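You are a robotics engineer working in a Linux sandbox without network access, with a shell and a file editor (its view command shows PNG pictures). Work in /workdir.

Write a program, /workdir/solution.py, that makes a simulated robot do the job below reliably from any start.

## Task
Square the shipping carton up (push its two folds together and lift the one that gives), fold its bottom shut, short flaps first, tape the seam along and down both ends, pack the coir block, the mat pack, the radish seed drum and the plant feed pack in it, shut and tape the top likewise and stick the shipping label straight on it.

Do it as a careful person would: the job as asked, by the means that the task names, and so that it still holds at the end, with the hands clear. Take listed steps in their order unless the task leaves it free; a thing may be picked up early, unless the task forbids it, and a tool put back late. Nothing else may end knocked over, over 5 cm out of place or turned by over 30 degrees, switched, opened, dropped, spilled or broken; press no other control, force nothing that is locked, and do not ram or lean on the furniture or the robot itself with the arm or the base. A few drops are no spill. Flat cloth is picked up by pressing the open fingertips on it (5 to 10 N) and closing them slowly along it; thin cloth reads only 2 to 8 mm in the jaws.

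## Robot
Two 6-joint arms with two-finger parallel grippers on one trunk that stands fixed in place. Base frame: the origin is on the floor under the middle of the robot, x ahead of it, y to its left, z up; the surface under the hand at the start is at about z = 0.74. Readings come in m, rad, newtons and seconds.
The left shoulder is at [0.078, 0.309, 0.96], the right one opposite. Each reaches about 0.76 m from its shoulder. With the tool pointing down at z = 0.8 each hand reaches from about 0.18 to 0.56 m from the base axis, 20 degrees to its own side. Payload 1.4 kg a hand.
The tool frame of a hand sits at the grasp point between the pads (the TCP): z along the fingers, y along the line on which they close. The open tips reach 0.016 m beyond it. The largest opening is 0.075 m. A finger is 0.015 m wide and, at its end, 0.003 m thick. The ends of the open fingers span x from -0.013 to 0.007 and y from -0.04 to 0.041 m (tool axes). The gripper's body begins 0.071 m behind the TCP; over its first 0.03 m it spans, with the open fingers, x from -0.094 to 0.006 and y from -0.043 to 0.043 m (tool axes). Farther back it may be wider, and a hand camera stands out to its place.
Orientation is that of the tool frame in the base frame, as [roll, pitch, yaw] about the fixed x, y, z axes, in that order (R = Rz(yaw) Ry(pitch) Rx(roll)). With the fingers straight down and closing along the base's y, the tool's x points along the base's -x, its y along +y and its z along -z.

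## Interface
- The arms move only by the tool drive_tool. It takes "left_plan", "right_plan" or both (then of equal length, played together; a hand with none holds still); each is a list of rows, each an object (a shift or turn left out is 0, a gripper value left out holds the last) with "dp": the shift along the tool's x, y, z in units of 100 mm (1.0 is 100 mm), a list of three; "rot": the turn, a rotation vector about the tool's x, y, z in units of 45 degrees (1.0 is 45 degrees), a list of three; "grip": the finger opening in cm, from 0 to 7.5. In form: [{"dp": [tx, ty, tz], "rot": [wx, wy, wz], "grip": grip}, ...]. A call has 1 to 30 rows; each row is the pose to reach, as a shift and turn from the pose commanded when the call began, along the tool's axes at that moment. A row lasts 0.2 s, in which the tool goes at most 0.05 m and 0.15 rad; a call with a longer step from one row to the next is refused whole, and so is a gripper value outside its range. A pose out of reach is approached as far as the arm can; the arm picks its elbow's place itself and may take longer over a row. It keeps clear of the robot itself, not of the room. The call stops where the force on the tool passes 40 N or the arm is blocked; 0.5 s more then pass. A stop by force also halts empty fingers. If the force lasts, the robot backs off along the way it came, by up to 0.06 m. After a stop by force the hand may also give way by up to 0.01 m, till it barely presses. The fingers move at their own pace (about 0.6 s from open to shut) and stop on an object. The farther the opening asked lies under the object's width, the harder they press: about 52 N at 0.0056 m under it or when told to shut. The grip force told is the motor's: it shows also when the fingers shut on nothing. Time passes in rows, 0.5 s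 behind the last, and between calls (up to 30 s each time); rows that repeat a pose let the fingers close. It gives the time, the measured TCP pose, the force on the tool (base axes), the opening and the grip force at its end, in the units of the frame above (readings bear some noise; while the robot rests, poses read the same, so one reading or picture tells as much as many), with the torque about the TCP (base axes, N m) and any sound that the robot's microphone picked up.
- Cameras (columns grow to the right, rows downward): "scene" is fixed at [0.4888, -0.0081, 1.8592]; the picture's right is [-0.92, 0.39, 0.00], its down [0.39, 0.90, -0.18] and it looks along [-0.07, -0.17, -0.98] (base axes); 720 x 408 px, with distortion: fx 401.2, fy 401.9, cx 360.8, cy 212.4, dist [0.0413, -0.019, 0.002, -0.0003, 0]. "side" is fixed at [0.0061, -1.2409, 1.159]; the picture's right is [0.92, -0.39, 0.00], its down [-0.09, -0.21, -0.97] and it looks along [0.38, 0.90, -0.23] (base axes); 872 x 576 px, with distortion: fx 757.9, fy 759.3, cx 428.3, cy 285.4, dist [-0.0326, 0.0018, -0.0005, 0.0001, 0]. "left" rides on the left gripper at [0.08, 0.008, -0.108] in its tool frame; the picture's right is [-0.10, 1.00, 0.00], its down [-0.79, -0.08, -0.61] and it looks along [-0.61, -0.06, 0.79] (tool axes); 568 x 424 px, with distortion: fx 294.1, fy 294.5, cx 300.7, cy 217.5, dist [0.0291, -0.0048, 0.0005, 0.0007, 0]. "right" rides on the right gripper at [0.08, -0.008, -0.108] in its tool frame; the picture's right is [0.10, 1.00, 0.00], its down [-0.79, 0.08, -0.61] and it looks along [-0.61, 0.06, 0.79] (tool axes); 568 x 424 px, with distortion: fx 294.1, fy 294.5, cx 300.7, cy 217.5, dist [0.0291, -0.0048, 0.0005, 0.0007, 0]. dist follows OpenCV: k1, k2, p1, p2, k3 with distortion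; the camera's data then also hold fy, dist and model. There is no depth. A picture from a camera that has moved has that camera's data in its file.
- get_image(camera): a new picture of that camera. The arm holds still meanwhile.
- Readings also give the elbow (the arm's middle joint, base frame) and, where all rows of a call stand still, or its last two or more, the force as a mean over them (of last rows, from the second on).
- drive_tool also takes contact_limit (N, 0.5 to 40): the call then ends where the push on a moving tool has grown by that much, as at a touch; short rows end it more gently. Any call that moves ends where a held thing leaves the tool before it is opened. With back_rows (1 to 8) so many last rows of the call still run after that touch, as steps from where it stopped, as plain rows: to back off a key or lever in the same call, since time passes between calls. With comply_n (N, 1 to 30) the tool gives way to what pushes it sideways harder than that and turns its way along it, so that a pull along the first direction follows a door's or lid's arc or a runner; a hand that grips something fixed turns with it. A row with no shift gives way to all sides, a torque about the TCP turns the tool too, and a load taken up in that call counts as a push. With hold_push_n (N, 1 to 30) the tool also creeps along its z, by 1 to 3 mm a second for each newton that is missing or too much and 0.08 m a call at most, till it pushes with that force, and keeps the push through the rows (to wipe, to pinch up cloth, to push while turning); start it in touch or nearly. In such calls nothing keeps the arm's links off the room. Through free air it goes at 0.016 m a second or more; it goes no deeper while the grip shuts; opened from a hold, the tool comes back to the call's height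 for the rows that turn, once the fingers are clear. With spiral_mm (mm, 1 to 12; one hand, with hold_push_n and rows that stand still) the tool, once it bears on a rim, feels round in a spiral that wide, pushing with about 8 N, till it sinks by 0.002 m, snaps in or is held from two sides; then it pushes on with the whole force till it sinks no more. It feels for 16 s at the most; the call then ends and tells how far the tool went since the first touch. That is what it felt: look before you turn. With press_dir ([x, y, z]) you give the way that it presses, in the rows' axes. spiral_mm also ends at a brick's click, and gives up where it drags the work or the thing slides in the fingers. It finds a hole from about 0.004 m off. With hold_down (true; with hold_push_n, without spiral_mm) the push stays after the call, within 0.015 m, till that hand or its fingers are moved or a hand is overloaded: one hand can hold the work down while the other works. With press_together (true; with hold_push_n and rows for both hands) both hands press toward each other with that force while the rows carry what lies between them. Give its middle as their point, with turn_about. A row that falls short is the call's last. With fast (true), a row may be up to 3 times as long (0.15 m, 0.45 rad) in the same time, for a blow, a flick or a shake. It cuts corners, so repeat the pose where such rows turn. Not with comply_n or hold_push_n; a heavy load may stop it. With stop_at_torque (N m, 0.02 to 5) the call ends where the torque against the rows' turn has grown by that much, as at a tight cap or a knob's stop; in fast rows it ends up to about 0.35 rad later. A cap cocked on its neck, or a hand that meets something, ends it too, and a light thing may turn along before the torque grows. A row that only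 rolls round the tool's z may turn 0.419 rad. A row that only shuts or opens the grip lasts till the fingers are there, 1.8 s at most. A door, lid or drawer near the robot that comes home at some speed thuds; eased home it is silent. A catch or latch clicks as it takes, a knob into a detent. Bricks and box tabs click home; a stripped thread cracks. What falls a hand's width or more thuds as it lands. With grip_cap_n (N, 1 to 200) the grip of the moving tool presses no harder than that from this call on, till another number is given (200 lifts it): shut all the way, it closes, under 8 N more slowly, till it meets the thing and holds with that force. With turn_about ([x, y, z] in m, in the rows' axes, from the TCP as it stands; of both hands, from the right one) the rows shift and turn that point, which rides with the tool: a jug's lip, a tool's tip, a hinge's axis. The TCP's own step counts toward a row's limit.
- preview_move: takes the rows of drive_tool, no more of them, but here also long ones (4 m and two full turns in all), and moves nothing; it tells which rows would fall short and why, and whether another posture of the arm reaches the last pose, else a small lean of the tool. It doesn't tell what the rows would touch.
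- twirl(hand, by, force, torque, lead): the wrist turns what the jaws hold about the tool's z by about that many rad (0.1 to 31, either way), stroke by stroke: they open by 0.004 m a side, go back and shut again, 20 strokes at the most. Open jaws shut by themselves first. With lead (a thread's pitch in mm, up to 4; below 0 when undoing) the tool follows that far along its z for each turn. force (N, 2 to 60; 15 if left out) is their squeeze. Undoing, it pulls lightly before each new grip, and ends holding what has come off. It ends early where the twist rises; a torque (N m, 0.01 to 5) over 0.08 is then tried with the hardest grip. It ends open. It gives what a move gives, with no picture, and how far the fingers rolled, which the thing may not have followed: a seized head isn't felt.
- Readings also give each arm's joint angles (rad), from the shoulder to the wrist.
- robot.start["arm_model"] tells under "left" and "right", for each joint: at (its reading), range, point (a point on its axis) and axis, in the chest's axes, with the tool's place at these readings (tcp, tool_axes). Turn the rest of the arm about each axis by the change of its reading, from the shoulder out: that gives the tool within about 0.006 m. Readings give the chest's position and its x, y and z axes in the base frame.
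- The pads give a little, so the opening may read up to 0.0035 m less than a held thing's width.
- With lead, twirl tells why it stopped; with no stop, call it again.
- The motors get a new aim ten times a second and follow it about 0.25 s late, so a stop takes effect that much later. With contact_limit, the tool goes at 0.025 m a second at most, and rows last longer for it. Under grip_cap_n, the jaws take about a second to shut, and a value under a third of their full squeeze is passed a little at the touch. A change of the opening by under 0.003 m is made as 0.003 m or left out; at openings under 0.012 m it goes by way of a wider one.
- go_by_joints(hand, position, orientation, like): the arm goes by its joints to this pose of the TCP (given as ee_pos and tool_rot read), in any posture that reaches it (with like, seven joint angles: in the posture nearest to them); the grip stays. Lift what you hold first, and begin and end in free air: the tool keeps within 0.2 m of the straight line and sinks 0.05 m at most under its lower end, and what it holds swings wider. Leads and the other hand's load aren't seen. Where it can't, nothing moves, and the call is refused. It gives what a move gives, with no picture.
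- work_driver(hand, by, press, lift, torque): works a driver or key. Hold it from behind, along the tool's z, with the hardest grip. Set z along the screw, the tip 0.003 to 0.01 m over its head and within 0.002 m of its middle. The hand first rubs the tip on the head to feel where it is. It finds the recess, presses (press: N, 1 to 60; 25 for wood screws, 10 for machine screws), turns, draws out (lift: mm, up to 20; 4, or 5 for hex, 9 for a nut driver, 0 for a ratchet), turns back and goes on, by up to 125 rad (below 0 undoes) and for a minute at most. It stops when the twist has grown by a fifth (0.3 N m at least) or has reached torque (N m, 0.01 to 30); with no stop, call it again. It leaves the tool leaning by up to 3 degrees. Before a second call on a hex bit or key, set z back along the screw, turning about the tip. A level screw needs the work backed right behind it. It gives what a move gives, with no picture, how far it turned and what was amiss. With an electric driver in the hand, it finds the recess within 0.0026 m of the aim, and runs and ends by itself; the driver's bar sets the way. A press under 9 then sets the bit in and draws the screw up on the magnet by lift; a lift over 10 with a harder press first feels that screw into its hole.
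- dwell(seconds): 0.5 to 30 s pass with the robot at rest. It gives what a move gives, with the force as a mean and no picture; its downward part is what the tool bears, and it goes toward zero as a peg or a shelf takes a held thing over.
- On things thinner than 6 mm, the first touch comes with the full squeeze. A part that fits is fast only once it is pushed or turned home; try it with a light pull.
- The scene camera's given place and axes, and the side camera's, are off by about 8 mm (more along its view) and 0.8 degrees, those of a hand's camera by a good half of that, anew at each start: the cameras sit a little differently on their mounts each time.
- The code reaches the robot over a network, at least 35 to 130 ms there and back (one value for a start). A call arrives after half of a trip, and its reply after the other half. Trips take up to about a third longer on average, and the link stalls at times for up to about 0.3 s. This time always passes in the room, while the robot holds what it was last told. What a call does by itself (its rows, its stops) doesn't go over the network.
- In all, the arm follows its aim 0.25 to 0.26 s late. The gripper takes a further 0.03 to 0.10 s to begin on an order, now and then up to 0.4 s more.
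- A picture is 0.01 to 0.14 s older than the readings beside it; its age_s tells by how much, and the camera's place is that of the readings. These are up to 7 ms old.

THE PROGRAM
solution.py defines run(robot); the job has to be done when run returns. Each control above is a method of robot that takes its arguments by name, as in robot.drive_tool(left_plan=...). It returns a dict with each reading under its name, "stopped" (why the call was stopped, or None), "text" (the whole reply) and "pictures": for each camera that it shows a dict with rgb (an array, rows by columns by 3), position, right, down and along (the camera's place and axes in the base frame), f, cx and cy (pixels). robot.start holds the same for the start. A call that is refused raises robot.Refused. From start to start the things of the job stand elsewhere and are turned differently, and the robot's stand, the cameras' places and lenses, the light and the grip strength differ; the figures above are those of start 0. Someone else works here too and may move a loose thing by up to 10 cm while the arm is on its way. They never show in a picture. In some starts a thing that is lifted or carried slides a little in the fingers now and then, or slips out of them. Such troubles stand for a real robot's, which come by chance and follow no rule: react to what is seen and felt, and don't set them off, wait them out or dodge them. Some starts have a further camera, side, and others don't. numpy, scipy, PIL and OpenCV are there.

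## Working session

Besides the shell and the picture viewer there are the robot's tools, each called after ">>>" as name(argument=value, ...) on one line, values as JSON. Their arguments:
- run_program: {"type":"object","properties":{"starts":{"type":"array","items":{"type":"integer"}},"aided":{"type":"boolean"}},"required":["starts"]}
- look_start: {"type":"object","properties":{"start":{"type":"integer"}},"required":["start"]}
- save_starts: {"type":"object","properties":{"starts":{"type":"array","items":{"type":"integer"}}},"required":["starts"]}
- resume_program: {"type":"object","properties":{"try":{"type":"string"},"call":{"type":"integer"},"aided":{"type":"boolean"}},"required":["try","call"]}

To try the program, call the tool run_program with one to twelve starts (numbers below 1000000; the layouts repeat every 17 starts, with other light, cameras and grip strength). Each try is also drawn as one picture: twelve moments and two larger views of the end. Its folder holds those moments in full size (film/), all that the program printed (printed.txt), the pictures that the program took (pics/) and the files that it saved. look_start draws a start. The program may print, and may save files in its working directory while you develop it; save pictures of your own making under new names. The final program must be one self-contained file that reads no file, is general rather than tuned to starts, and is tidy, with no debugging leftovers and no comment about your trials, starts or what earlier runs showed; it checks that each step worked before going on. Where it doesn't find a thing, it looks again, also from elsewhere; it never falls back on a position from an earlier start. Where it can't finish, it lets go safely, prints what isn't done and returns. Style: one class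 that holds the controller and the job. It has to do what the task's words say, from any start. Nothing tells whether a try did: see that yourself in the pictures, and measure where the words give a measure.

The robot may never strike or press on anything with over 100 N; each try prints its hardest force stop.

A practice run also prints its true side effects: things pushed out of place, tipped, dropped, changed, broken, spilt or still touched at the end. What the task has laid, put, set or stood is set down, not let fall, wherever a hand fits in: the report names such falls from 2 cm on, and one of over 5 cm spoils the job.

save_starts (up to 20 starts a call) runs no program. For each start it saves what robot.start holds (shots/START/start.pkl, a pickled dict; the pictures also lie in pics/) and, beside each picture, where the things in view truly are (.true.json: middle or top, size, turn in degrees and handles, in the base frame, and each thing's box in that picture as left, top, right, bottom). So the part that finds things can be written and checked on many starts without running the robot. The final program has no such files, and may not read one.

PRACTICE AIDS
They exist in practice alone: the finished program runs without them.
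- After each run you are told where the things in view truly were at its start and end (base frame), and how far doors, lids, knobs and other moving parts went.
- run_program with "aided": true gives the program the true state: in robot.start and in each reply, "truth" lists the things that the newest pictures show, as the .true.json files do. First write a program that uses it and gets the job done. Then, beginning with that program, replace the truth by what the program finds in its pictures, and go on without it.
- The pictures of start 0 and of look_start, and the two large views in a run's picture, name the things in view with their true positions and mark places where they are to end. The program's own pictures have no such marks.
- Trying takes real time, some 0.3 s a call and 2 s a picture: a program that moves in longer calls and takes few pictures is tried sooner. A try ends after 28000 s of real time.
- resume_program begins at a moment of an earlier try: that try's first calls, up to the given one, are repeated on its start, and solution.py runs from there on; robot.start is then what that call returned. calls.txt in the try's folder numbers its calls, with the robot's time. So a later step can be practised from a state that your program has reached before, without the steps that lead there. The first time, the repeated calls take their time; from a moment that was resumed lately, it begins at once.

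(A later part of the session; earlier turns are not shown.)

```bash
cd /workdir && cat > b.py <<'E'
from off import *
import off
off.log=lambda *a:0
for n,w,G in ((6,(.44,.03),[(.46,-.16,-80),(.43,-.16,-80),(.43,-.2,-90),(.43,-.12,-80)]),(2,(.425,-.03),[(.43,-.04,-80),(.4,0,-90)]),(9,(.44,.03),[(.46,.08,120),(.46,0,-100),(.43,0,-80),(.43,0,-100)])):
    s=full(n); s.__class__=Dev; s.robot=Record(T={},fake=True); s.work=Record(spot=vec(*w),yaw=-22); c=s.things['carton']; f=s.things['feeder']; l=s.things['leaflet']
    print(n,c.p,heading(c.R[:,0]).round(),'feeder',f.p,heading(f.R[:,0]).round(),'leaf',l.p,heading(l.R[:,0]).round())
    for x,y,a in G:
        try: z=s.rehearse(Packer.squaring_steps,changed(c,p=vec(x,y,c.p[2]),R=rot(Z,a))); print('  ',x,y,a,round(z.cost,1),round(z.gap,3),z.why)
        except Trouble as e: print('  ',x,y,a,e,s.where(e))
for n in (6,2,9):
    r=f'071_start{n}'; s=mark(r,marks(r)[0]); print(n,[(k,s.things[k].p,heading(s.things[k].R[:,0]).round()) for k in('carton','feeder','leaflet')])
E
python3 b.py | sed 's/np.float64//g; s/array//g'
```

```text
6 [ 0.502 -0.109  0.753] -81.0 feeder [0.509 0.243 0.747] 9.0 leaf [ 0.776 -0.169  0.747] 14.0
   0.46 -0.16 -80 7.9 -0.004 {'c': (-0.004, 135, '438,-34,804'), 'r': 'l carry_carton:1357', 'g': 'l slide:1252', 'a': 'lr slide:1254'}
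   0.43 -0.16 -80 52.3 -0.034 {'c': (-0.034, 135, '408,-34,804'), 'r': 'l carry_carton:1353', 'g': 'l slide:1252', 'a': 'lr slide:1254'}
   0.43 -0.2 -90 60.8 -0.037 {'c': (-0.037, 2, '430,-200,753'), 'r': 'l carry_carton:1357', 'g': 'l slide:1252', 'a': 'r slide:1252'}
   0.43 -0.12 -80 39.8 -0.027 {'c': (-0.027, 135, '408,6,804'), 'r': 'l carry_carton:1353', 'g': 'l slide:1252', 'a': 'lr slide:1254'}
2 [ 0.412 -0.029  0.741] -2.0 feeder [0.432 0.364 0.735] 10.0 leaf [ 0.603 -0.082  0.735] 6.0
   0.43 -0.04 -80 7.5 -0.003 {'c': (-0.003, 2, '412,-29,741'), 'g': 'l slide:1252', 'a': 'r slide:1252', 'r': 'l carry_carton:1353'}
   0.4 0 -90 7.5 -0.003 {'c': (-0.003, 2, '412,-29,741'), 'g': 'l slide:1252', 'a': 'r slide:1252', 'r': 'r carry_carton:1353'}
9 [0.525 0.248 0.752] 38.0 feeder [0.411 0.534 0.746] 9.0 leaf [0.751 0.228 0.746] 10.0
   0.46 0.08 120 5.2 -0.0 {'c': (-0.0, 2, '525,248,752'), 'r': 'r slide:1252', 'g': 'l slide:1252', 'a': 'r slide:1252'}
   0.46 0 -100 22.9 -0.017 {'c': (-0.017, 85, '417,10,900'), 'r': 'r slide:1252', 'g': 'l slide:1252', 'a': 'lr slide:1257'}
   0.43 0 -80 14.7 -0.011 {'c': (-0.011, 85, '416,47,900'), 'r': 'r slide:1252', 'g': 'l slide:1252', 'a': 'l slide:1252'}
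   0.43 0 -100 22.9 -0.017 {'c': (-0.017, 85, '417,10,900'), 'r': 'r slide:1252', 'g': 'l slide:1252', 'a': 'l slide:1252'}
6 [('carton', ([ 0.502, -0.109,  0.752]), (-82.0)), ('feeder', ([0.512, 0.242, 0.746]), (9.0)), ('leaflet', ([ 0.772, -0.15 ,  0.746]), (14.0))]
2 [('carton', ([ 0.413, -0.027,  0.742]), (-2.0)), ('feeder', ([0.432, 0.362, 0.736]), (10.0)), ('leaflet', ([ 0.615, -0.076,  0.736]), (5.0))]
9 [('carton', ([0.524, 0.248, 0.752]), (38.0)), ('feeder', ([0.411, 0.533, 0.746]), (10.0)), ('leaflet', ([0.752, 0.222, 0.746]), (12.0))]
```

```bash
cd /workdir && python3 - <<'E'
from ed import *
sub("self.inside_table(carton.p) - 0.09,","self.inside_table(carton.p) - 0.05 - 0.03 * abs(carton.R[2, 1]),")
sub("boxes=[], carton=None, choice=choice)",'boxes=[], carton=self.things["carton"], choice=choice)')
sub("for p, part in zip(places, parts)])","for p, part in zip(places, parts) if part])")
E
cat >> off.py <<'E'
def drymark(n,text,k=0):
    b=[x for x in open(f'/tmp/dry/{n}/log.txt').read().split('\n== ')[1:] if text in x][k]
    _,name,st,T=pickle.loads(zlib.decompress(open(f'/tmp/dry/{n}/mark_{b.split()[0]}.pk','rb').read())); s=Packer.__new__(Packer); vars(s).update(st); up(s); return s
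E
cat > b.py <<'E'
from off import *
s=drymark(10,'>> sticking'); f=s.things['feeder']; print(f.p,heading(f.R[:,0]),s.table_z)
for az,fl in product(range(-90,91,15),(0,180)):
    o=[]
    for mid,R,name in ((f.p+f.R@vec(-0.026,0,FEEDER[2]),f.R,'feeder'),(s.lid().at(0,.02,CARD/2),s.lid().R,'carton')):
        bend=np.arange(20,91,5)
        try: b=s.rate('left',*s.peel_poses(mid,R,bend,az,fl),0.02,((bend-35)/25)**2+(az/60)**2,(name,),('arm',))[0]; o.append('%d c%.1f g%.3f r%.2f'%(bend[b.index],b.cost,b.gap,b.room))
        except Trouble: o.append('-')
    if o[0]!='-': print(az,fl,o)
s=drymark(11,'NEAR pick'); print([(k,t.p,heading(t.R[:,0]).round().item()) for k,t in s.things.items()])
for n in list(range(17))+[23,28,32,35]:
    f=SCENES[n][1]['feeder']; print(n,mm(f.p),round(heading(f.R[:,0])),end=' | ')
E
python3 b.py | sed 's/np.float64//g; s/array//g'
```

```text
[0.287 0.399 0.746] 6.0 0.746
-45 180 ['45 c4.9 g0.009 r0.14', '65 c5.0 g0.009 r0.61']
-30 180 ['75 c7.1 g0.006 r0.21', '65 c3.3 g0.015 r0.50']
-15 180 ['85 c5.8 g0.015 r0.23', '60 c1.9 g0.019 r0.38']
0 0 ['85 c5.0 g0.018 r0.28', '55 c0.9 g0.024 r0.84']
0 180 ['85 c5.5 g0.015 r0.33', '55 c1.0 g0.024 r0.26']
15 0 ['85 c5.0 g0.018 r0.31', '60 c2.3 g0.016 r0.40']
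15 180 ['85 c5.1 g0.017 r0.37', '55 c2.9 g0.023 r0.10']
30 0 ['90 c6.2 g0.017 r0.30', '55 c7.3 g-0.001 r0.25']
30 180 ['85 c5.2 g0.018 r0.33', '-']
45 0 ['85 c7.0 g0.011 r0.31', '40 c12.4 g-0.011 r0.18']
45 180 ['90 c6.7 g0.022 r0.16', '-']
60 0 ['80 c7.8 g0.008 r0.22', '-']
75 0 ['55 c16.2 g-0.011 r0.04', '-']
[('mat pack', ([0.65 , 0.02 , 0.744]), -40.0), ('plant feed pack', ([ 0.67 , -0.48 ,  0.744]), 170.0), ('carton', ([ 0.44 , -0.03 ,  0.794]), 90.0), ('leaflet', ([ 0.731, -0.315,  0.744]), -9.0), ('feeder', ([0.701, 0.138, 0.744]), 14.0), ('coir block', ([0.475, 0.275, 0.744]), -3.0), ('radish seed drum', ([ 0.35 , -0.525,  0.744]), 112.0), ('gun', ([ 0.325, -0.682,  0.773]), 14.0)]
0 561,138,740 9 | 1 430,380,739 14 | 2 432,364,735 10 | 3 409,322,746 -11 | 4 593,216,737 5 | 5 443,312,744 -2 | 6 509,243,747 9 | 7 355,336,737 2 | 8 145,569,749 67 | 9 411,534,746 9 | 10 287,399,746 6 | 11 701,138,744 14 | 12 434,300,737 1 | 13 430,301,744 -12 | 14 430,367,734 -11 | 15 346,473,745 -15 | 16 514,332,737 -1 | 23 393,324,738 9 | 28 574,297,750 14 | 32 570,71,742 -60 | 35 565,-22,732 -33 | 
```

```bash
cd /workdir && python3 - <<'E'
from ed import *
put('label_plan','''
    def label_plans(self, place):
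        """Grasps that serve both at the feeder and on the carton."""
        feeder, bend = self.things["feeder"], np.arange(20, 66, 5)
        ends = (feeder.p + feeder.R @ vec(-0.026, 0, FEEDER[2]), feeder.R, 0.045, "feeder"), (place, self.lid().R, 0.02, "carton")
        for hand, azimuth, flip in product(SIDE, range(-60, 61, 10), (0, 180)):
            cost = ((bend - 35) / 25) ** 2 + (azimuth / 60) ** 2
            with suppress(Trouble):
                take, put = (self.rate(hand, *self.peel_poses(middle, R, bend, azimuth, flip), grip, cost, (name,), ("arm",))[0]
                             for middle, R, grip, name in ends)
                yield Record(cost=take.cost + put.cost, hand=hand, place=place, take=take.ways, put=put.ways,
                             opening=min(0.04 / sin(bend[take.index]), 0.065))
''')
sub('''    def stick_label(self):
        """One hand peels the label off and rolls it onto the carton; the other holds it there and presses it on."""
        lid, feeder = self.lid(), self.things["feeder"]
        place = lid.at(0, 0.02, CARD / 2)
        plan = cheapest(lambda hand: self.label_plan(hand, place), SIDE)
''','''    def stick_label(self):
        plans = sorted(self.label_plans(self.lid().at(0, 0.02, CARD / 2)), key=lambda plan: plan.cost)[:8]
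        best = cheapest(lambda plan: self.rehearse(Packer.lay_label, plan, plan.cost), plans)
        log('   label', best.choice.hand, best.choice.cost, best.cost, best.room, best.gap, best.apart, best.choice.opening, best.why)
        self.lay_label(best.choice)

    def lay_label(self, plan):
        """One hand peels the label off and rolls it onto the carton; the other holds it there and presses it on."""
        lid, feeder, place = self.lid(), self.things["feeder"], plan.place
''')
sub("first.R, 0.065)})","first.R, plan.opening)})")
sub('''        self.set_grip(hand, 0.04)
        self.move(0.04, **{hand: plan.take[1]''','''        self.set_grip(hand, 0.68 * plan.opening)
        self.move(0.04, **{hand: plan.take[1]''')
put('in_the_way','''
    def in_the_way(self):
        """The goods that lie where the work will be, the worst first, or far off behind it."""
        goods = [self.things[name] for name in GOODS if name in self.things]
        gaps = {good.kind: self.zone_gap(lattice(solid(good)[0], 3)).min() for good in goods}
        far = [good.kind for good in goods if norm((good.p - arm_foot(self.nearer_hand(good.p)))[:2]) > 0.6]
        return sorted((name for name in gaps if name in far or gaps[name] < 0.012 - 0.012 * self.tries[f"moving the {name} aside"]), key=gaps.get)
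''')
E
cat > b.py <<'E'
from off import *
import off
for n in list(range(17))+[23,28,32,35]:
    s=drymark(n,'>> sticking'); s.__class__=Dev; s.robot=Record(T={}); t=time.time()
    s.lay_label=lambda p:0; s.reading=dict(s.reading); print(n,end=''); s.stick_label()
E
python3 b.py | sed 's/np.float64//g; s/array//g; s/lay_label//g' | cut -c1-150
```

```text
0   label left 1.284 3.352 0.331 0.005 0.029 0.057 {'r': 'r :1873', 'g': 'l :1855', 'a': 'l set_grip:747'}
1   label left 1.888 3.956 0.248 0.005 0.029 0.057 {'r': 'l :1852', 'g': 'l :1855', 'a': 'l set_grip:747'}
2   label left 1.9 4.697 0.229 0.004 0.031 0.052 {'r': 'r :1866', 'g': 'l set_grip:747', 'a': 'l set_grip:747'}
3   label left 1.334 4.13 0.191 0.004 0.032 0.052 {'r': 'r :1866', 'g': 'l set_grip:747', 'a': 'l set_grip:747'}
4   label left 0.932 3.895 0.199 0.003 0.031 0.062 {'r': 'r :1873', 'g': 'l :1855', 'a': 'l set_grip:747'}
5   label left 1.7 3.768 0.198 0.005 0.031 0.057 {'r': 'r :1866', 'g': 'l :1855', 'a': 'l set_grip:747'}
6   label left 1.47 4.433 0.293 0.003 0.031 0.062 {'r': 'r :1873', 'g': 'l :1855', 'a': 'l set_grip:747'}
7   label left 3.202 7.212 0.22 0.002 0.034 0.049 {'r': 'r :1866', 'g': 'l set_grip:747', 'a': 'l set_grip:747'}
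8   label left 4.289 7.086 0.227 0.004 0.024 0.052 {'r': 'r :1873', 'g': 'l set_grip:747', 'a': 'l set_grip:747'}
9   label left 0.889 4.892 0.296 0.002 0.029 0.065 {'r': 'r :1873', 'g': 'l :1855', 'a': 'l set_grip:747'}
10   label left 11.131 26.163 0.034 -0.008 0.038 0.062 {'r': 'l :1857', 'g': 'l :1850', 'a': 'l set_grip:747'}
11   label left 1.162 3.23 0.254 0.005 0.032 0.057 {'r': 'r :1873', 'g': 'l :1855', 'a': 'l set_grip:747'}
12   label left 1.938 4.735 0.222 0.004 0.031 0.052 {'r': 'r :1866', 'g': 'l set_grip:747', 'a': 'l set_grip:747'}
13   label left 1.266 3.334 0.198 0.005 0.032 0.057 {'r': 'r :1866', 'g': 'l :1855', 'a': 'l set_grip:747'}
14   label left 2.249 4.554 0.117 0.005 0.033 0.057 {'r': 'l :1869', 'g': 'l :1855', 'a': 'l set_grip:747'}
15   label left 1.249 4.046 0.241 0.004 0.026 0.052 {'r': 'r :1873', 'g': 'l set_grip:747', 'a': 'l set_grip:747'}
16   label left 0.892 4.895 0.203 0.002 0.036 0.065 {'r': 'r :1866', 'g': 'l :1855', 'a': 'l set_grip:747'}
23   label right 2.599 5.562 0.186 0.003 0.029 0.062 {'r': 'r :1857', 'g': 'r :1855', 'a': 'r set_grip:747'}
28   label left 0.889 4.892 0.174 0.002 0.036 0.065 {'r': 'r :1866', 'g': 'l :1855', 'a': 'l set_grip:747'}
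32   label left 0.889 4.892 0.304 0.002 0.034 0.065 {'r': 'l :1869', 'g': 'l :1855', 'a': 'r :1867'}
35   label left 1.612 4.574 0.3 0.003 0.032 0.062 {'r': 'l :1869', 'g': 'l :1855', 'a': 'l set_grip:747'}
```

```bash
cd /workdir
export OMP_NUM_THREADS=1; ./mk - ; (./dry.py 6 | tail -1 & ./dry.py 11 | tail -1; wait); grep -h "NEAR\|^>>" /tmp/dry/{6,11}/log.txt | cut -c1-60 | sed 's/the //g' | tr '\n' ';' | cut -c1-1900
```

```text
11 369 22 steps DONE real 69 cpu 69 clock 791.9
6 411 26 steps DONE real 189 cpu 187 clock 846.9
>> moving radish seed drum aside;>> moving mat pack aside;>> moving plant feed pack aside;>> moving coir block aside;>> moving coir block aside;>> laying tape gun ready;>> squaring carton;NEAR square_up:1301 {'l:feed': -2};NEAR bend:1291 {'l:feed': 0};NEAR square_up:1307 {'l:feed': 3};NEAR bend:1291 {'l:feed': -4};NEAR square_up:1311 {'l:feed': -6};>> standing carton bottom up at -90 degrees;>> standing carton bottom up at -90 degrees;>> folding bottom's short flaps;>> standing carton bottom up at -22 degrees;>> folding bottom's long flaps;>> taping bottom;>> tipping carton onto its end;>> tipping carton onto its bottom;>> standing carton top up at -90 degrees;>> packing mat pack;>> packing coir block;>> packing radish seed drum;>> packing plant feed pack;>> folding top's short flaps;>> standing carton top up at -22 degrees;>> folding top's long flaps;>> taping top;>> putting tape gun back;>> sticking label on;>> moving coir block aside;>> moving mat pack aside;>> moving plant feed pack aside;>> sliding flat carton;>> squaring carton;>> standing carton bottom up at -90 degrees;>> folding bottom's short flaps;>> standing carton bottom up at -24 degrees;>> folding bottom's long flaps;>> taping bottom;>> tipping carton onto its end;>> tipping carton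 onto its bottom;>> standing carton top up at -90 degrees;>> packing mat pack;>> packing coir block;>> packing radish seed drum;>> packing plant feed pack;>> folding top's short flaps;>> standing carton top up at -24 degrees;>> folding top's long flaps;>> taping top;>> sticking label on;
```

```bash
cd /workdir && ls && wc -l src/*.py && cat mk fin
```

```text
L
S
__pycache__
a.py
all21
b.py
base.py
bx
c.py
col.py
ctl.py
det.py
dev.py
dry.py
drycls.py
ed.py
feas.py
fin
j1.py
j2.py
j3.py
j4.py
j5.py
last
lib.py
mk
mont.py
new.py
off.py
old
pics
rs
runs
scenes.pk
shots
show
solution.py
src
st.py
st_gun.py
st_t1.py
start0
stop.py
tl
v
viz.py
   218 src/00_geometry.py
    85 src/10_shapes.py
   122 src/20_vision.py
   153 src/25_looks.py
   349 src/30_control.py
   122 src/40_look.py
   188 src/50_find.py
   253 src/60_carton.py
   175 src/70_tape.py
   141 src/75_goods.py
    78 src/78_label.py
   177 src/80_job.py
     4 src/90_run.py
  2065 total
#!/bin/bash
# mk STARTS|- job files : builds the dev solution.py and dry-runs it
cd /workdir; cat src/[0-8]*.py > lib.py; cat lib.py dev.py ${@:2} > solution.py; [ $1 = - ] && python3 -m py_compile solution.py || ./dry.py $1 2>&1 | tail -${TAIL:-6}
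#!/bin/bash
# builds the final solution.py
cd /workdir; cat src/*.py | grep -vE '^\s*(log\(|self\.pic\(|self\.lab\(|self\.mark\()' > solution.py; python3 -m py_compile solution.py; wc solution.py
```

```bash
cd /workdir && ./mk - && wc solution.py && cat dev.py && cat src/80_job.py
```

```text
  2178  15417 123758 solution.py


# ======== DEV ========
import pickle, time, traceback, zlib
LOG = None
def log(*a):
    global LOG
    if LOG is None: LOG = open('log.txt', 'w')
    if not QUIET: print(*[np.round(x, 3).tolist() if isinstance(x, (np.ndarray, float, tuple, list)) else x for x in a], file=LOG, flush=True)
QUIET = []
mm = lambda v: ','.join(str(int(round(x * 1000))) for x in v)
NAMES = {'gun': 'green tape gun', 'feeder': 'label feeder', 'carton': 'shipping carton'}
class Spy:
    def __init__(s, robot): s.r = robot; s.n = 0; s.T = {}; s.start = robot.start; s.Refused = robot.Refused; s.now = {}; s.fake = type(robot).__name__ == 'Fake'; s.take(robot.start)
    def take(s, r):
        s.now = {t['name'].replace('shipping carton ', ''): t | {'n': s.n} for t in r.get('truth') or []}; s.T.update(s.now)
    def __getattr__(s, k):
        def f(**kw):
            s.n += 1; r = getattr(s.r, k)(**kw); s.take(r); return r
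        return f
def true_thing(T, k):
    t = T.get(NAMES.get(k, k))
    if not t: return None
    R = rot(Z, t['yaw'] + 90 * (k in ('feeder', 'leaflet'))); p = vec(*t['centre'][:2], t['foot_top_z'][0])
    if k == 'carton': return Record(kind=k, angle=2, flaps={}, R=R, p=p + .006 * Z + 0.075 * R[:, 0])
    return Record(kind=k, size=GOODS.get(k), p=vec(*t['handles'][0]) if k == 'gun' else p - R @ vec(0.0965 * (k == 'leaflet'), 0, 0), R=R)
class Dev(Packer):
    def rehearse(s, *a):
        QUIET.append(1)
        try: return super().rehearse(*a)
        finally: QUIET.pop()
    def imagine(s, states):
        r = s.rehearsal; a = r.room, r.gap, r.apart; super().imagine(states); r.why = getattr(r, 'why', {})
        for k, x, y in zip('rga', a, (r.room, r.gap, r.apart)):
            if y < x: r.why[k] = ''.join(h[0] for h in states) + next(' %s:%d' % (f.name, f.lineno) for f in traceback.extract_stack()[::-1] if f.name not in ('imagine', 'move', 'play', 'travel', 'go', 'shift', 'lift_off'))
    def imagine_carton(s):
        r = s.rehearsal; a = r.gap; super().imagine_carton(); r.why = getattr(r, 'why', {})
        if r.gap < a: r.why['c'] = round(r.gap, 3).item(), int(r.carton.angle), mm(r.carton.p)
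    def send(s, paths, options):
        try: super().send(paths, options)
        except Trouble: s.tell(paths); raise
    def play(s, states, **o):
        if not s.rehearsal: s.near(states)
        super().play(states, **o); s.rehearsal or s.tell(states)
    def near(s, states):
        B = {h: s.balls(h, np.array([r[0] for r in rows]), max(r[1] for r in rows)) for h, rows in states.items()}; o = {}
        for h, b in B.items():
            c, r = b[..., :3], b[..., 3]; blunt = b.shape[-2] - FINGER_BALLS - len(s.arms[h].held)
            o[h[0] + ':table'] = (c[..., 2] - r - s.table_z)[:, :blunt].min()
            o[h[0] + ':body'] = min((box_distance(c[:, 5:], x) - r[:, 5:]).min() for x in ROBOT_BODY)
            o['arms'] = ball_gap(b, B.get(OTHER[h], s.balls(OTHER[h]))).min()
            for k, t in s.things.items():
                n = blunt - 12 if k in ('carton', 'gun') or norm(t.p - c[:, -1]).min() < 0.06 or k == 'feeder' and len(s.taped) == 2 else None
                o[h[0] + ':' + k[:4]] = min((box_distance(c[:, 5:n], x) - r[:, 5:n]).min() for x in solid(t)) + (k == 'carton')
        o = {k: round(v * 1000) for k, v in o.items() if v < 0.004}
        if o: log('NEAR', [f.name + ':%d' % f.lineno for f in traceback.extract_stack()[::-1] if f.name not in ('near', 'move', 'play', 'go', 'shift', 'lift_off', 'set_grip', 'settle', 'travel', 'grasp', 'release')][0], str(o))
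    def tell(s, paths):
        l = s.reading; o = ''
        for h in paths:
            a, b = s.pose(h), s.aim(h)
            o += f" {h[0].upper()} {mm(a.p)} e{mm(a.p - b.p)} r{norm(unspin(a.R @ b.R.T)) / DEG:.0f} F{mm(vec(*l[h + '_ft_force']) / 1000)} g{1000 * s.gap(h):.0f}"
            L = s.arms[h].load; t = L and s.robot.now.get(NAMES.get(L.thing.kind, L.thing.kind))
            if t:
                R = a.R @ L.R.T; p = a.p - R @ L.p
                o += f" [{mm((t['handles'][0] - p if L.thing.kind == 'gun' else t['centre'] - p - R[:, 2] * GOODS[L.thing.kind][2] / 2) @ R)} t{t['tilt']}" + (f" c{mm((t['centre'] - p) @ R)}]" if L.thing.kind == 'gun' else ']')
        log(f" {s.robot.n} {l['clock']:.0f}s{o}")
        for k, v in l.items():
            if not (k.startswith(('left_', 'right_', 'chest')) or k in ('text', 'clock', 'pictures', 'truth', 'arm_model') or 'joints allow' in k or 'stopped in' in k or 'stops so far' in k or v is None or v == 'rip'): log('    !', k, ':', str(v))
        s.box()
    def box(s):
        T = s.robot.T; f = lambda k: '%d' % T[k]['now'] if k in T else '.'
        o = ' '.join(e[0] + ':' + ','.join(f(f'{w} {e} flap') for w in ('left', 'right', 'front', 'back')) for e in ('bottom', 'top')) + ' w' + f('left wall' if 'left wall' in T else 'right wall')
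        b = T.get('shipping carton')
        if b: o += f" {b['centre']} y{b['yaw']:.0f} t{b['tilt']}"
        if T and o != getattr(s, '_o', None): log('      box', o)
        s._o = o
    def tell_spot(s, k, f, sure):
        t = true_thing(s.robot.T, k); o = f"{k[:4]} {f.score:.2f}/{f.seen:.1f}" + ' NO' * (not sure) + (' SIZE ' + mm(f.size) if k in GOODS and any(f.size != GOODS[k]) else '')
        per = 360 if k in ('gun', 'feeder') else 180 if k not in GOODS or GOODS[k][0] > GOODS[k][1] else 1e-3 if 'drum' in k else 90
        return o + ('' if not f.score else f" err {mm((f.p - t.p) @ t.R)} {wrap(heading(f.R[:, 0]) - heading(t.R[:, 0]), per):.0f}" if t else f" at {mm(f.p[:2])} {heading(f.R[:, 0]):.0f}")
    def tell_carton(s, c):
        T = {k: t for k, t in s.robot.T.items() if t.get('n', 0) > s.robot.n - 6}; P = dict(zip(carton_plates(c), placed(carton_plates(c).values(), c.p, c.R)))
        E = [P[w].centre - T[n]['centre'] for w in WALLS for n in [w + ' wall' if w != 'front' else 'shipping carton'] if n in T]; s.box()
        return (f"{c.score:.2f}/{c.count} at {mm(c.p)} y{heading(c.R[:, 0]):.0f} w{c.angle:.0f} " + ' '.join(','.join('%d' % c.flaps.get((w, e), 0) for w in ('left', 'right', 'front', 'back')) for e in (-1, 1))
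                + (f" err {mm(np.mean(E, 0))} max {np.abs(E).max() * 1000:.0f}" if E else ''))
    def where(s, e): return ' '.join(f.name + ':%d' % f.lineno for f in traceback.extract_tb(e.__traceback__)[1:])
    def look(s, camera):
        v = super().look(camera); s.keep(v); return v
    def keep(s, v):
        if not s.robot.fake: open(f'view{s.robot.n:04d}_{v.camera}.pk', 'wb').write(zlib.compress(pickle.dumps((changed(v, tints=None, warmth=None, nearness=None, maps={}), s.state() | {'T': s.robot.T})), 1))
    def pic(s, *cs):
        for c in cs:
            try: s.robot.get_image(camera=c)
            except s.robot.Refused: pass
        s.box()
    def state(s): return {k: v for k, v in vars(s).items() if k not in ('robot', 'first_view', 'reading')} | {'zones': {}, 'reading': {k: v for k, v in s.reading.items() if k.startswith(('left_', 'right_', 'clock'))}}
    def mark(s, name):
        if 'side' in s.robot.start['pictures'] or getattr(s, '_side', 0): s._side = 1; s.pic('side')
        log('==', s.robot.n, name); open(f'mark_{s.robot.n}.pk', 'wb').write(zlib.compress(pickle.dumps((s.robot.n, name, s.state(), s.robot.T))))
        if globals().get('STOP', '~') in name: raise SystemError('stop')
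def run(robot):
    t0 = time.time(); spy = Spy(robot); C = globals().get('Dry', Dev)
    try:
        if 'STATE' in globals():
            s = C.__new__(C); spy.n, name, st, T = pickle.loads(zlib.decompress(STATE)); vars(s).update(globals().get('NEW', {}) | st); s.robot = spy; spy.T = T
            if spy.fake:
                for h in SIDE: robot.setp(h, *s.arms[h].command); robot.st[h + '_finger_gap'] = s.gap(h)
            if s.work: s.zones['work'] = s.rehearse(Packer.closing_steps, s.work)
            else: s.plan_work()
            s.work_on(); s.stow(*SIDE)
        else:
            s = C(spy); s.keep(s.first_view); s.do_job()
        if s.label: log('DONE')
    except Exception as e:
        log('EXC', repr(e), Dev.where(0, e)); s.pic('side', 'scene')
    finally:
        log('real', round(time.time() - t0), 'cpu', round(time.process_time()), 'clock', s.reading['clock'])

    # ------------------------------------------------------------ the job

    def lay_out(self, goal):
        """Slides the flat carton toward where both hands can square it. A wide turn has to wait till it is there."""
        carton = self.things["carton"]
        if goal.R[:, 0] @ carton.R[:, 0] < cos(70) and norm(goal.p - carton.p) > 0.1:
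            goal = changed(goal, R=carton.R)
        self.slide("carton", goal, {hand: vec(0, 0.1 * side, 0.007) for hand, side in SIDE.items()})

    def squaring_steps(self, goal):
        while not np.allclose(np.c_[goal.p, goal.R], np.c_[self.things["carton"].p, self.things["carton"].R]):
            self.lay_out(goal)
        self.square_up()
        self.carry_carton(-1, self.work.spot, -90)

    def closing_steps(self, work):
        self.note("carton", Record(kind="carton", angle=88, flaps={}, p=vec(*work.spot, self.table_z + HEIGHT / 2 + FLAP), R=rot(Z, -90) @ rot(X, -90)))
        for end in (-1, 1):
            self.fold_flaps()
            self.carry_carton(end, work.spot, work.yaw)
            self.fold_flaps()
            self.stow("right")
            self.bear_gun(WORKING_GRASP)
            self.hold_flaps()
            self.tape_seam()
            self.unload("right")
            if end < 0:
                self.tumble(work)
                self.tumble(work)
                self.carry_carton(1, work.spot, -90)
        gun = self.things["gun"]
        gaps = [box_distance(gun.p + GUN_BALLS[:, :3] @ gun.R.T, box) - GUN_BALLS[:, 3] for box in solid(self.things["carton"])]
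        self.rehearsal.gap = min(self.rehearsal.gap, np.min(gaps) - 0.015)

    def plan_work(self):
        """Chooses where and how turned the carton is to be closed, by going through the steps in thought."""
        choices = sorted(product((0.425, 0.41, 0.44), np.arange(-0.21, 0.1, 0.03), (0, -5, 5)),
                         key=lambda c: abs(c[0] - 0.425) + abs(c[1] + 0.025) + abs(c[2]) / 250)
        self.zones["work"] = best = cheapest(lambda work: self.rehearse(Packer.closing_steps, work),
                                             [Record(spot=vec(x, y), yaw=min(-21 + 100 * y, -22) + turn) for x, y, turn in choices], 1.5)
        self.work = best.choice
        log('   work', self.work.spot, self.work.yaw, best.cost, best.room, best.gap, best.apart, best.why)

    def plan_squaring(self):
        """Chooses where to square the carton: where it lies if that will do, else as near there as may be."""
        carton = self.things["carton"]

        def effort(goal):
            return norm(goal.p - carton.p) / 0.2 + abs(wrap(heading(goal.R[:, 0]) - heading(carton.R[:, 0]))) / 60

        goals = [changed(carton, p=vec(x, side * y, carton.p[2]), R=rot(Z, side * yaw))
                 for x, y, yaw, side in product((0.34, 0.37, 0.4, 0.43, 0.46), np.arange(0, 0.3, 0.04), range(80, 121, 10), (-1, 1))]
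        goals = sorted((goal for goal in goals if effort(goal) > 0.2 and carton.angle < 5 and self.inside_table(goal.p) > 0.1), key=effort)[:200]
        self.zones["squaring"] = best = cheapest(lambda goal: self.rehearse(Packer.squaring_steps, goal, effort(goal) / 2), [carton] + goals,
                                                 1 + 1.5 * self.tries["sliding the flat carton"])
        log('   squaring', best.choice.p, heading(best.choice.R[:, 0]), effort(best.choice), best.cost, best.room, best.gap, best.apart, best.why)
        return best.choice

    def tape(self):
        """Presses the long flaps down and tapes the seam."""
        self.take_gun(WORKING_GRASP)
        self.hold_flaps()
        if self.tape_seam():
            self.taped.add(self.lid().end)
        self.stow("left", outward=20)
        self.put_down("right", self.arms["right"].load.thing)

    def next_step(self):
        """What has to be done now, going by what was last seen: its name, the method and its arguments."""
        carton, gun, end = self.things["carton"], self.things["gun"], 1 if self.taped else -1
        part = "top" if end > 0 else "bottom"

        def folded(walls):
            return min(carton.flaps.get((wall, end), 0) for wall in walls) > 35

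        if len(self.taped) < 2:
            self.zones.pop("squaring", None)
            unsquared = abs(carton.R[2, 2]) > 0.5 and carton.angle < 68
            goal = self.plan_squaring() if unsquared else carton
            parking = self.plan_parking()
            for name in self.in_the_way():
                return f"moving the {name} aside", self.relocate, name
            if parking is not gun:
                return "laying the tape gun ready", self.shift_gun, parking
            if goal is not carton:
                return "sliding the flat carton", self.lay_out, goal
            if unsquared:
                return "squaring the carton", self.square_up, (27, 30, 24)[self.tries["squaring the carton"] % 3]
            if end * carton.R[2, 1] < 0.5 and abs(carton.R[2, 2]) < 0.5:
                task = f"tipping the carton onto its {'end' if abs(carton.R[2, 1]) > 0.5 else 'bottom'}"
                return task, self.tumble, self.work, 90, (0, 4, -4, 7, -7)[self.tries[task] % 5]
            yaw = self.work.yaw if folded(SHORT) else -90
            astray = norm(carton.p[:2] - self.work.spot) / 0.012 + abs(wrap(heading(carton.R[:, 0]) - yaw, 180)) / 6
            if folded(LONG) and astray > 4:
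                return "setting the carton straight", self.tumble, self.work, 0
            if end * carton.R[2, 1] < 0.5 or astray > (2.5 if folded(SHORT) and not folded(LONG) else 4):
                return f"standing the carton {part} up at {yaw:.0f} degrees", self.carry_carton, end, self.work.spot, yaw
            for name in SLOTS:
                if end > 0 and name in self.things:
                    self.zones.clear()
                    return f"packing the {name}", self.pack, name
            if not folded(LONG):
                return f"folding the {part}'s {'long' if folded(SHORT) else 'short'} flaps", self.fold_flaps
            return f"taping the {part}", self.tape
        if norm(gun.p - self.gun_home.p) > 0.02 or gun.R[:, 0] @ self.gun_home.R[:, 0] < cos(8):
            return "putting the tape gun back", self.shift_gun, self.gun_home
        if not self.label:
            return "sticking the label on", self.stick_label
        return None

    def recover(self):
        """After a step has gone wrong: puts back what is still held, lets go of the carton and backs away."""
        for hand, arm in sorted(self.arms.items(), key=lambda item: not item[1].load):
            pose = self.pose(hand)
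            if arm.load and self.gap(hand) < arm.load.width - 0.012:
                self.missed = arm.load.thing.kind
                self.fallen.add(self.missed)
                self.release(hand, changed(arm.load.thing, p=vec(*pose.p[:2], arm.load.thing.p[2])), 0.03)
            with suppress(Trouble):
                self.move(0.06, **{one: self.pose(one) for one in ([hand] if arm.load else SIDE)})
                if not arm.load:
                    self.unload(hand)
                    self.set_grip(hand, max(self.gap(hand), 0.015))
                self.move(0.06, **{hand: self.raised(hand, pose, 0.04)})
            if not arm.in_step:
                self.resync(hand)
            if arm.load:
                self.put_down(hand, arm.load.thing)
        self.stow(*sorted(SIDE, key=lambda hand: -self.aim(hand).p[2]), outward=20)

    def do_job(self):
        try:
            self.persist("surveying the table", self.survey)
            self.mark('cal')
            self.plan_work()
            self.work_on()
            print("The carton is packed, taped and labelled.")
        except Trouble as trouble:
            left = {"the bottom": -1 not in self.taped, **{f"packing the {name}": name not in self.packed for name in GOODS},
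                    "the top": 1 not in self.taped, "the label": not self.label}
            print(f"Stopped, because {trouble}. Not done: {', '.join(filter(left.get, left))}.")
            log('EXC', trouble, self.where(trouble))
        self.attempt("clearing the hands", self.stow, *SIDE)

    def persist(self, task, *step):
        if not any(self.attempt(task, *step) for _ in range(3)):
            raise Trouble(f"{task} does not work")

    def attempt(self, task, method, *arguments):
        """Does one step; tells whether it went through without trouble."""
        try:
            method(*arguments)
            return True
        except Trouble as trouble:
            print(f"While {task}: {trouble}.")
            log('TROUBLE', trouble, self.where(trouble))
        for _ in range(3):
            self.seed += 1
            with suppress(Trouble):
                self.recover()
                break
        return False

    def work_on(self):
        while step := self.next_step():
            task, before = step[0], self.things["carton"]
            self.tries[task] += 1
            if self.tries[task] > 7:
                raise Trouble(f"{task} does not work")
            log('>>', task)
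            self.attempt(*step)
            self.persist("looking at the carton", self.observe, before)
            if self.missed:
                self.persist(f"looking for the {self.missed}", self.hunt, self.missed)
                self.missed = None
            self.mark(task)
```

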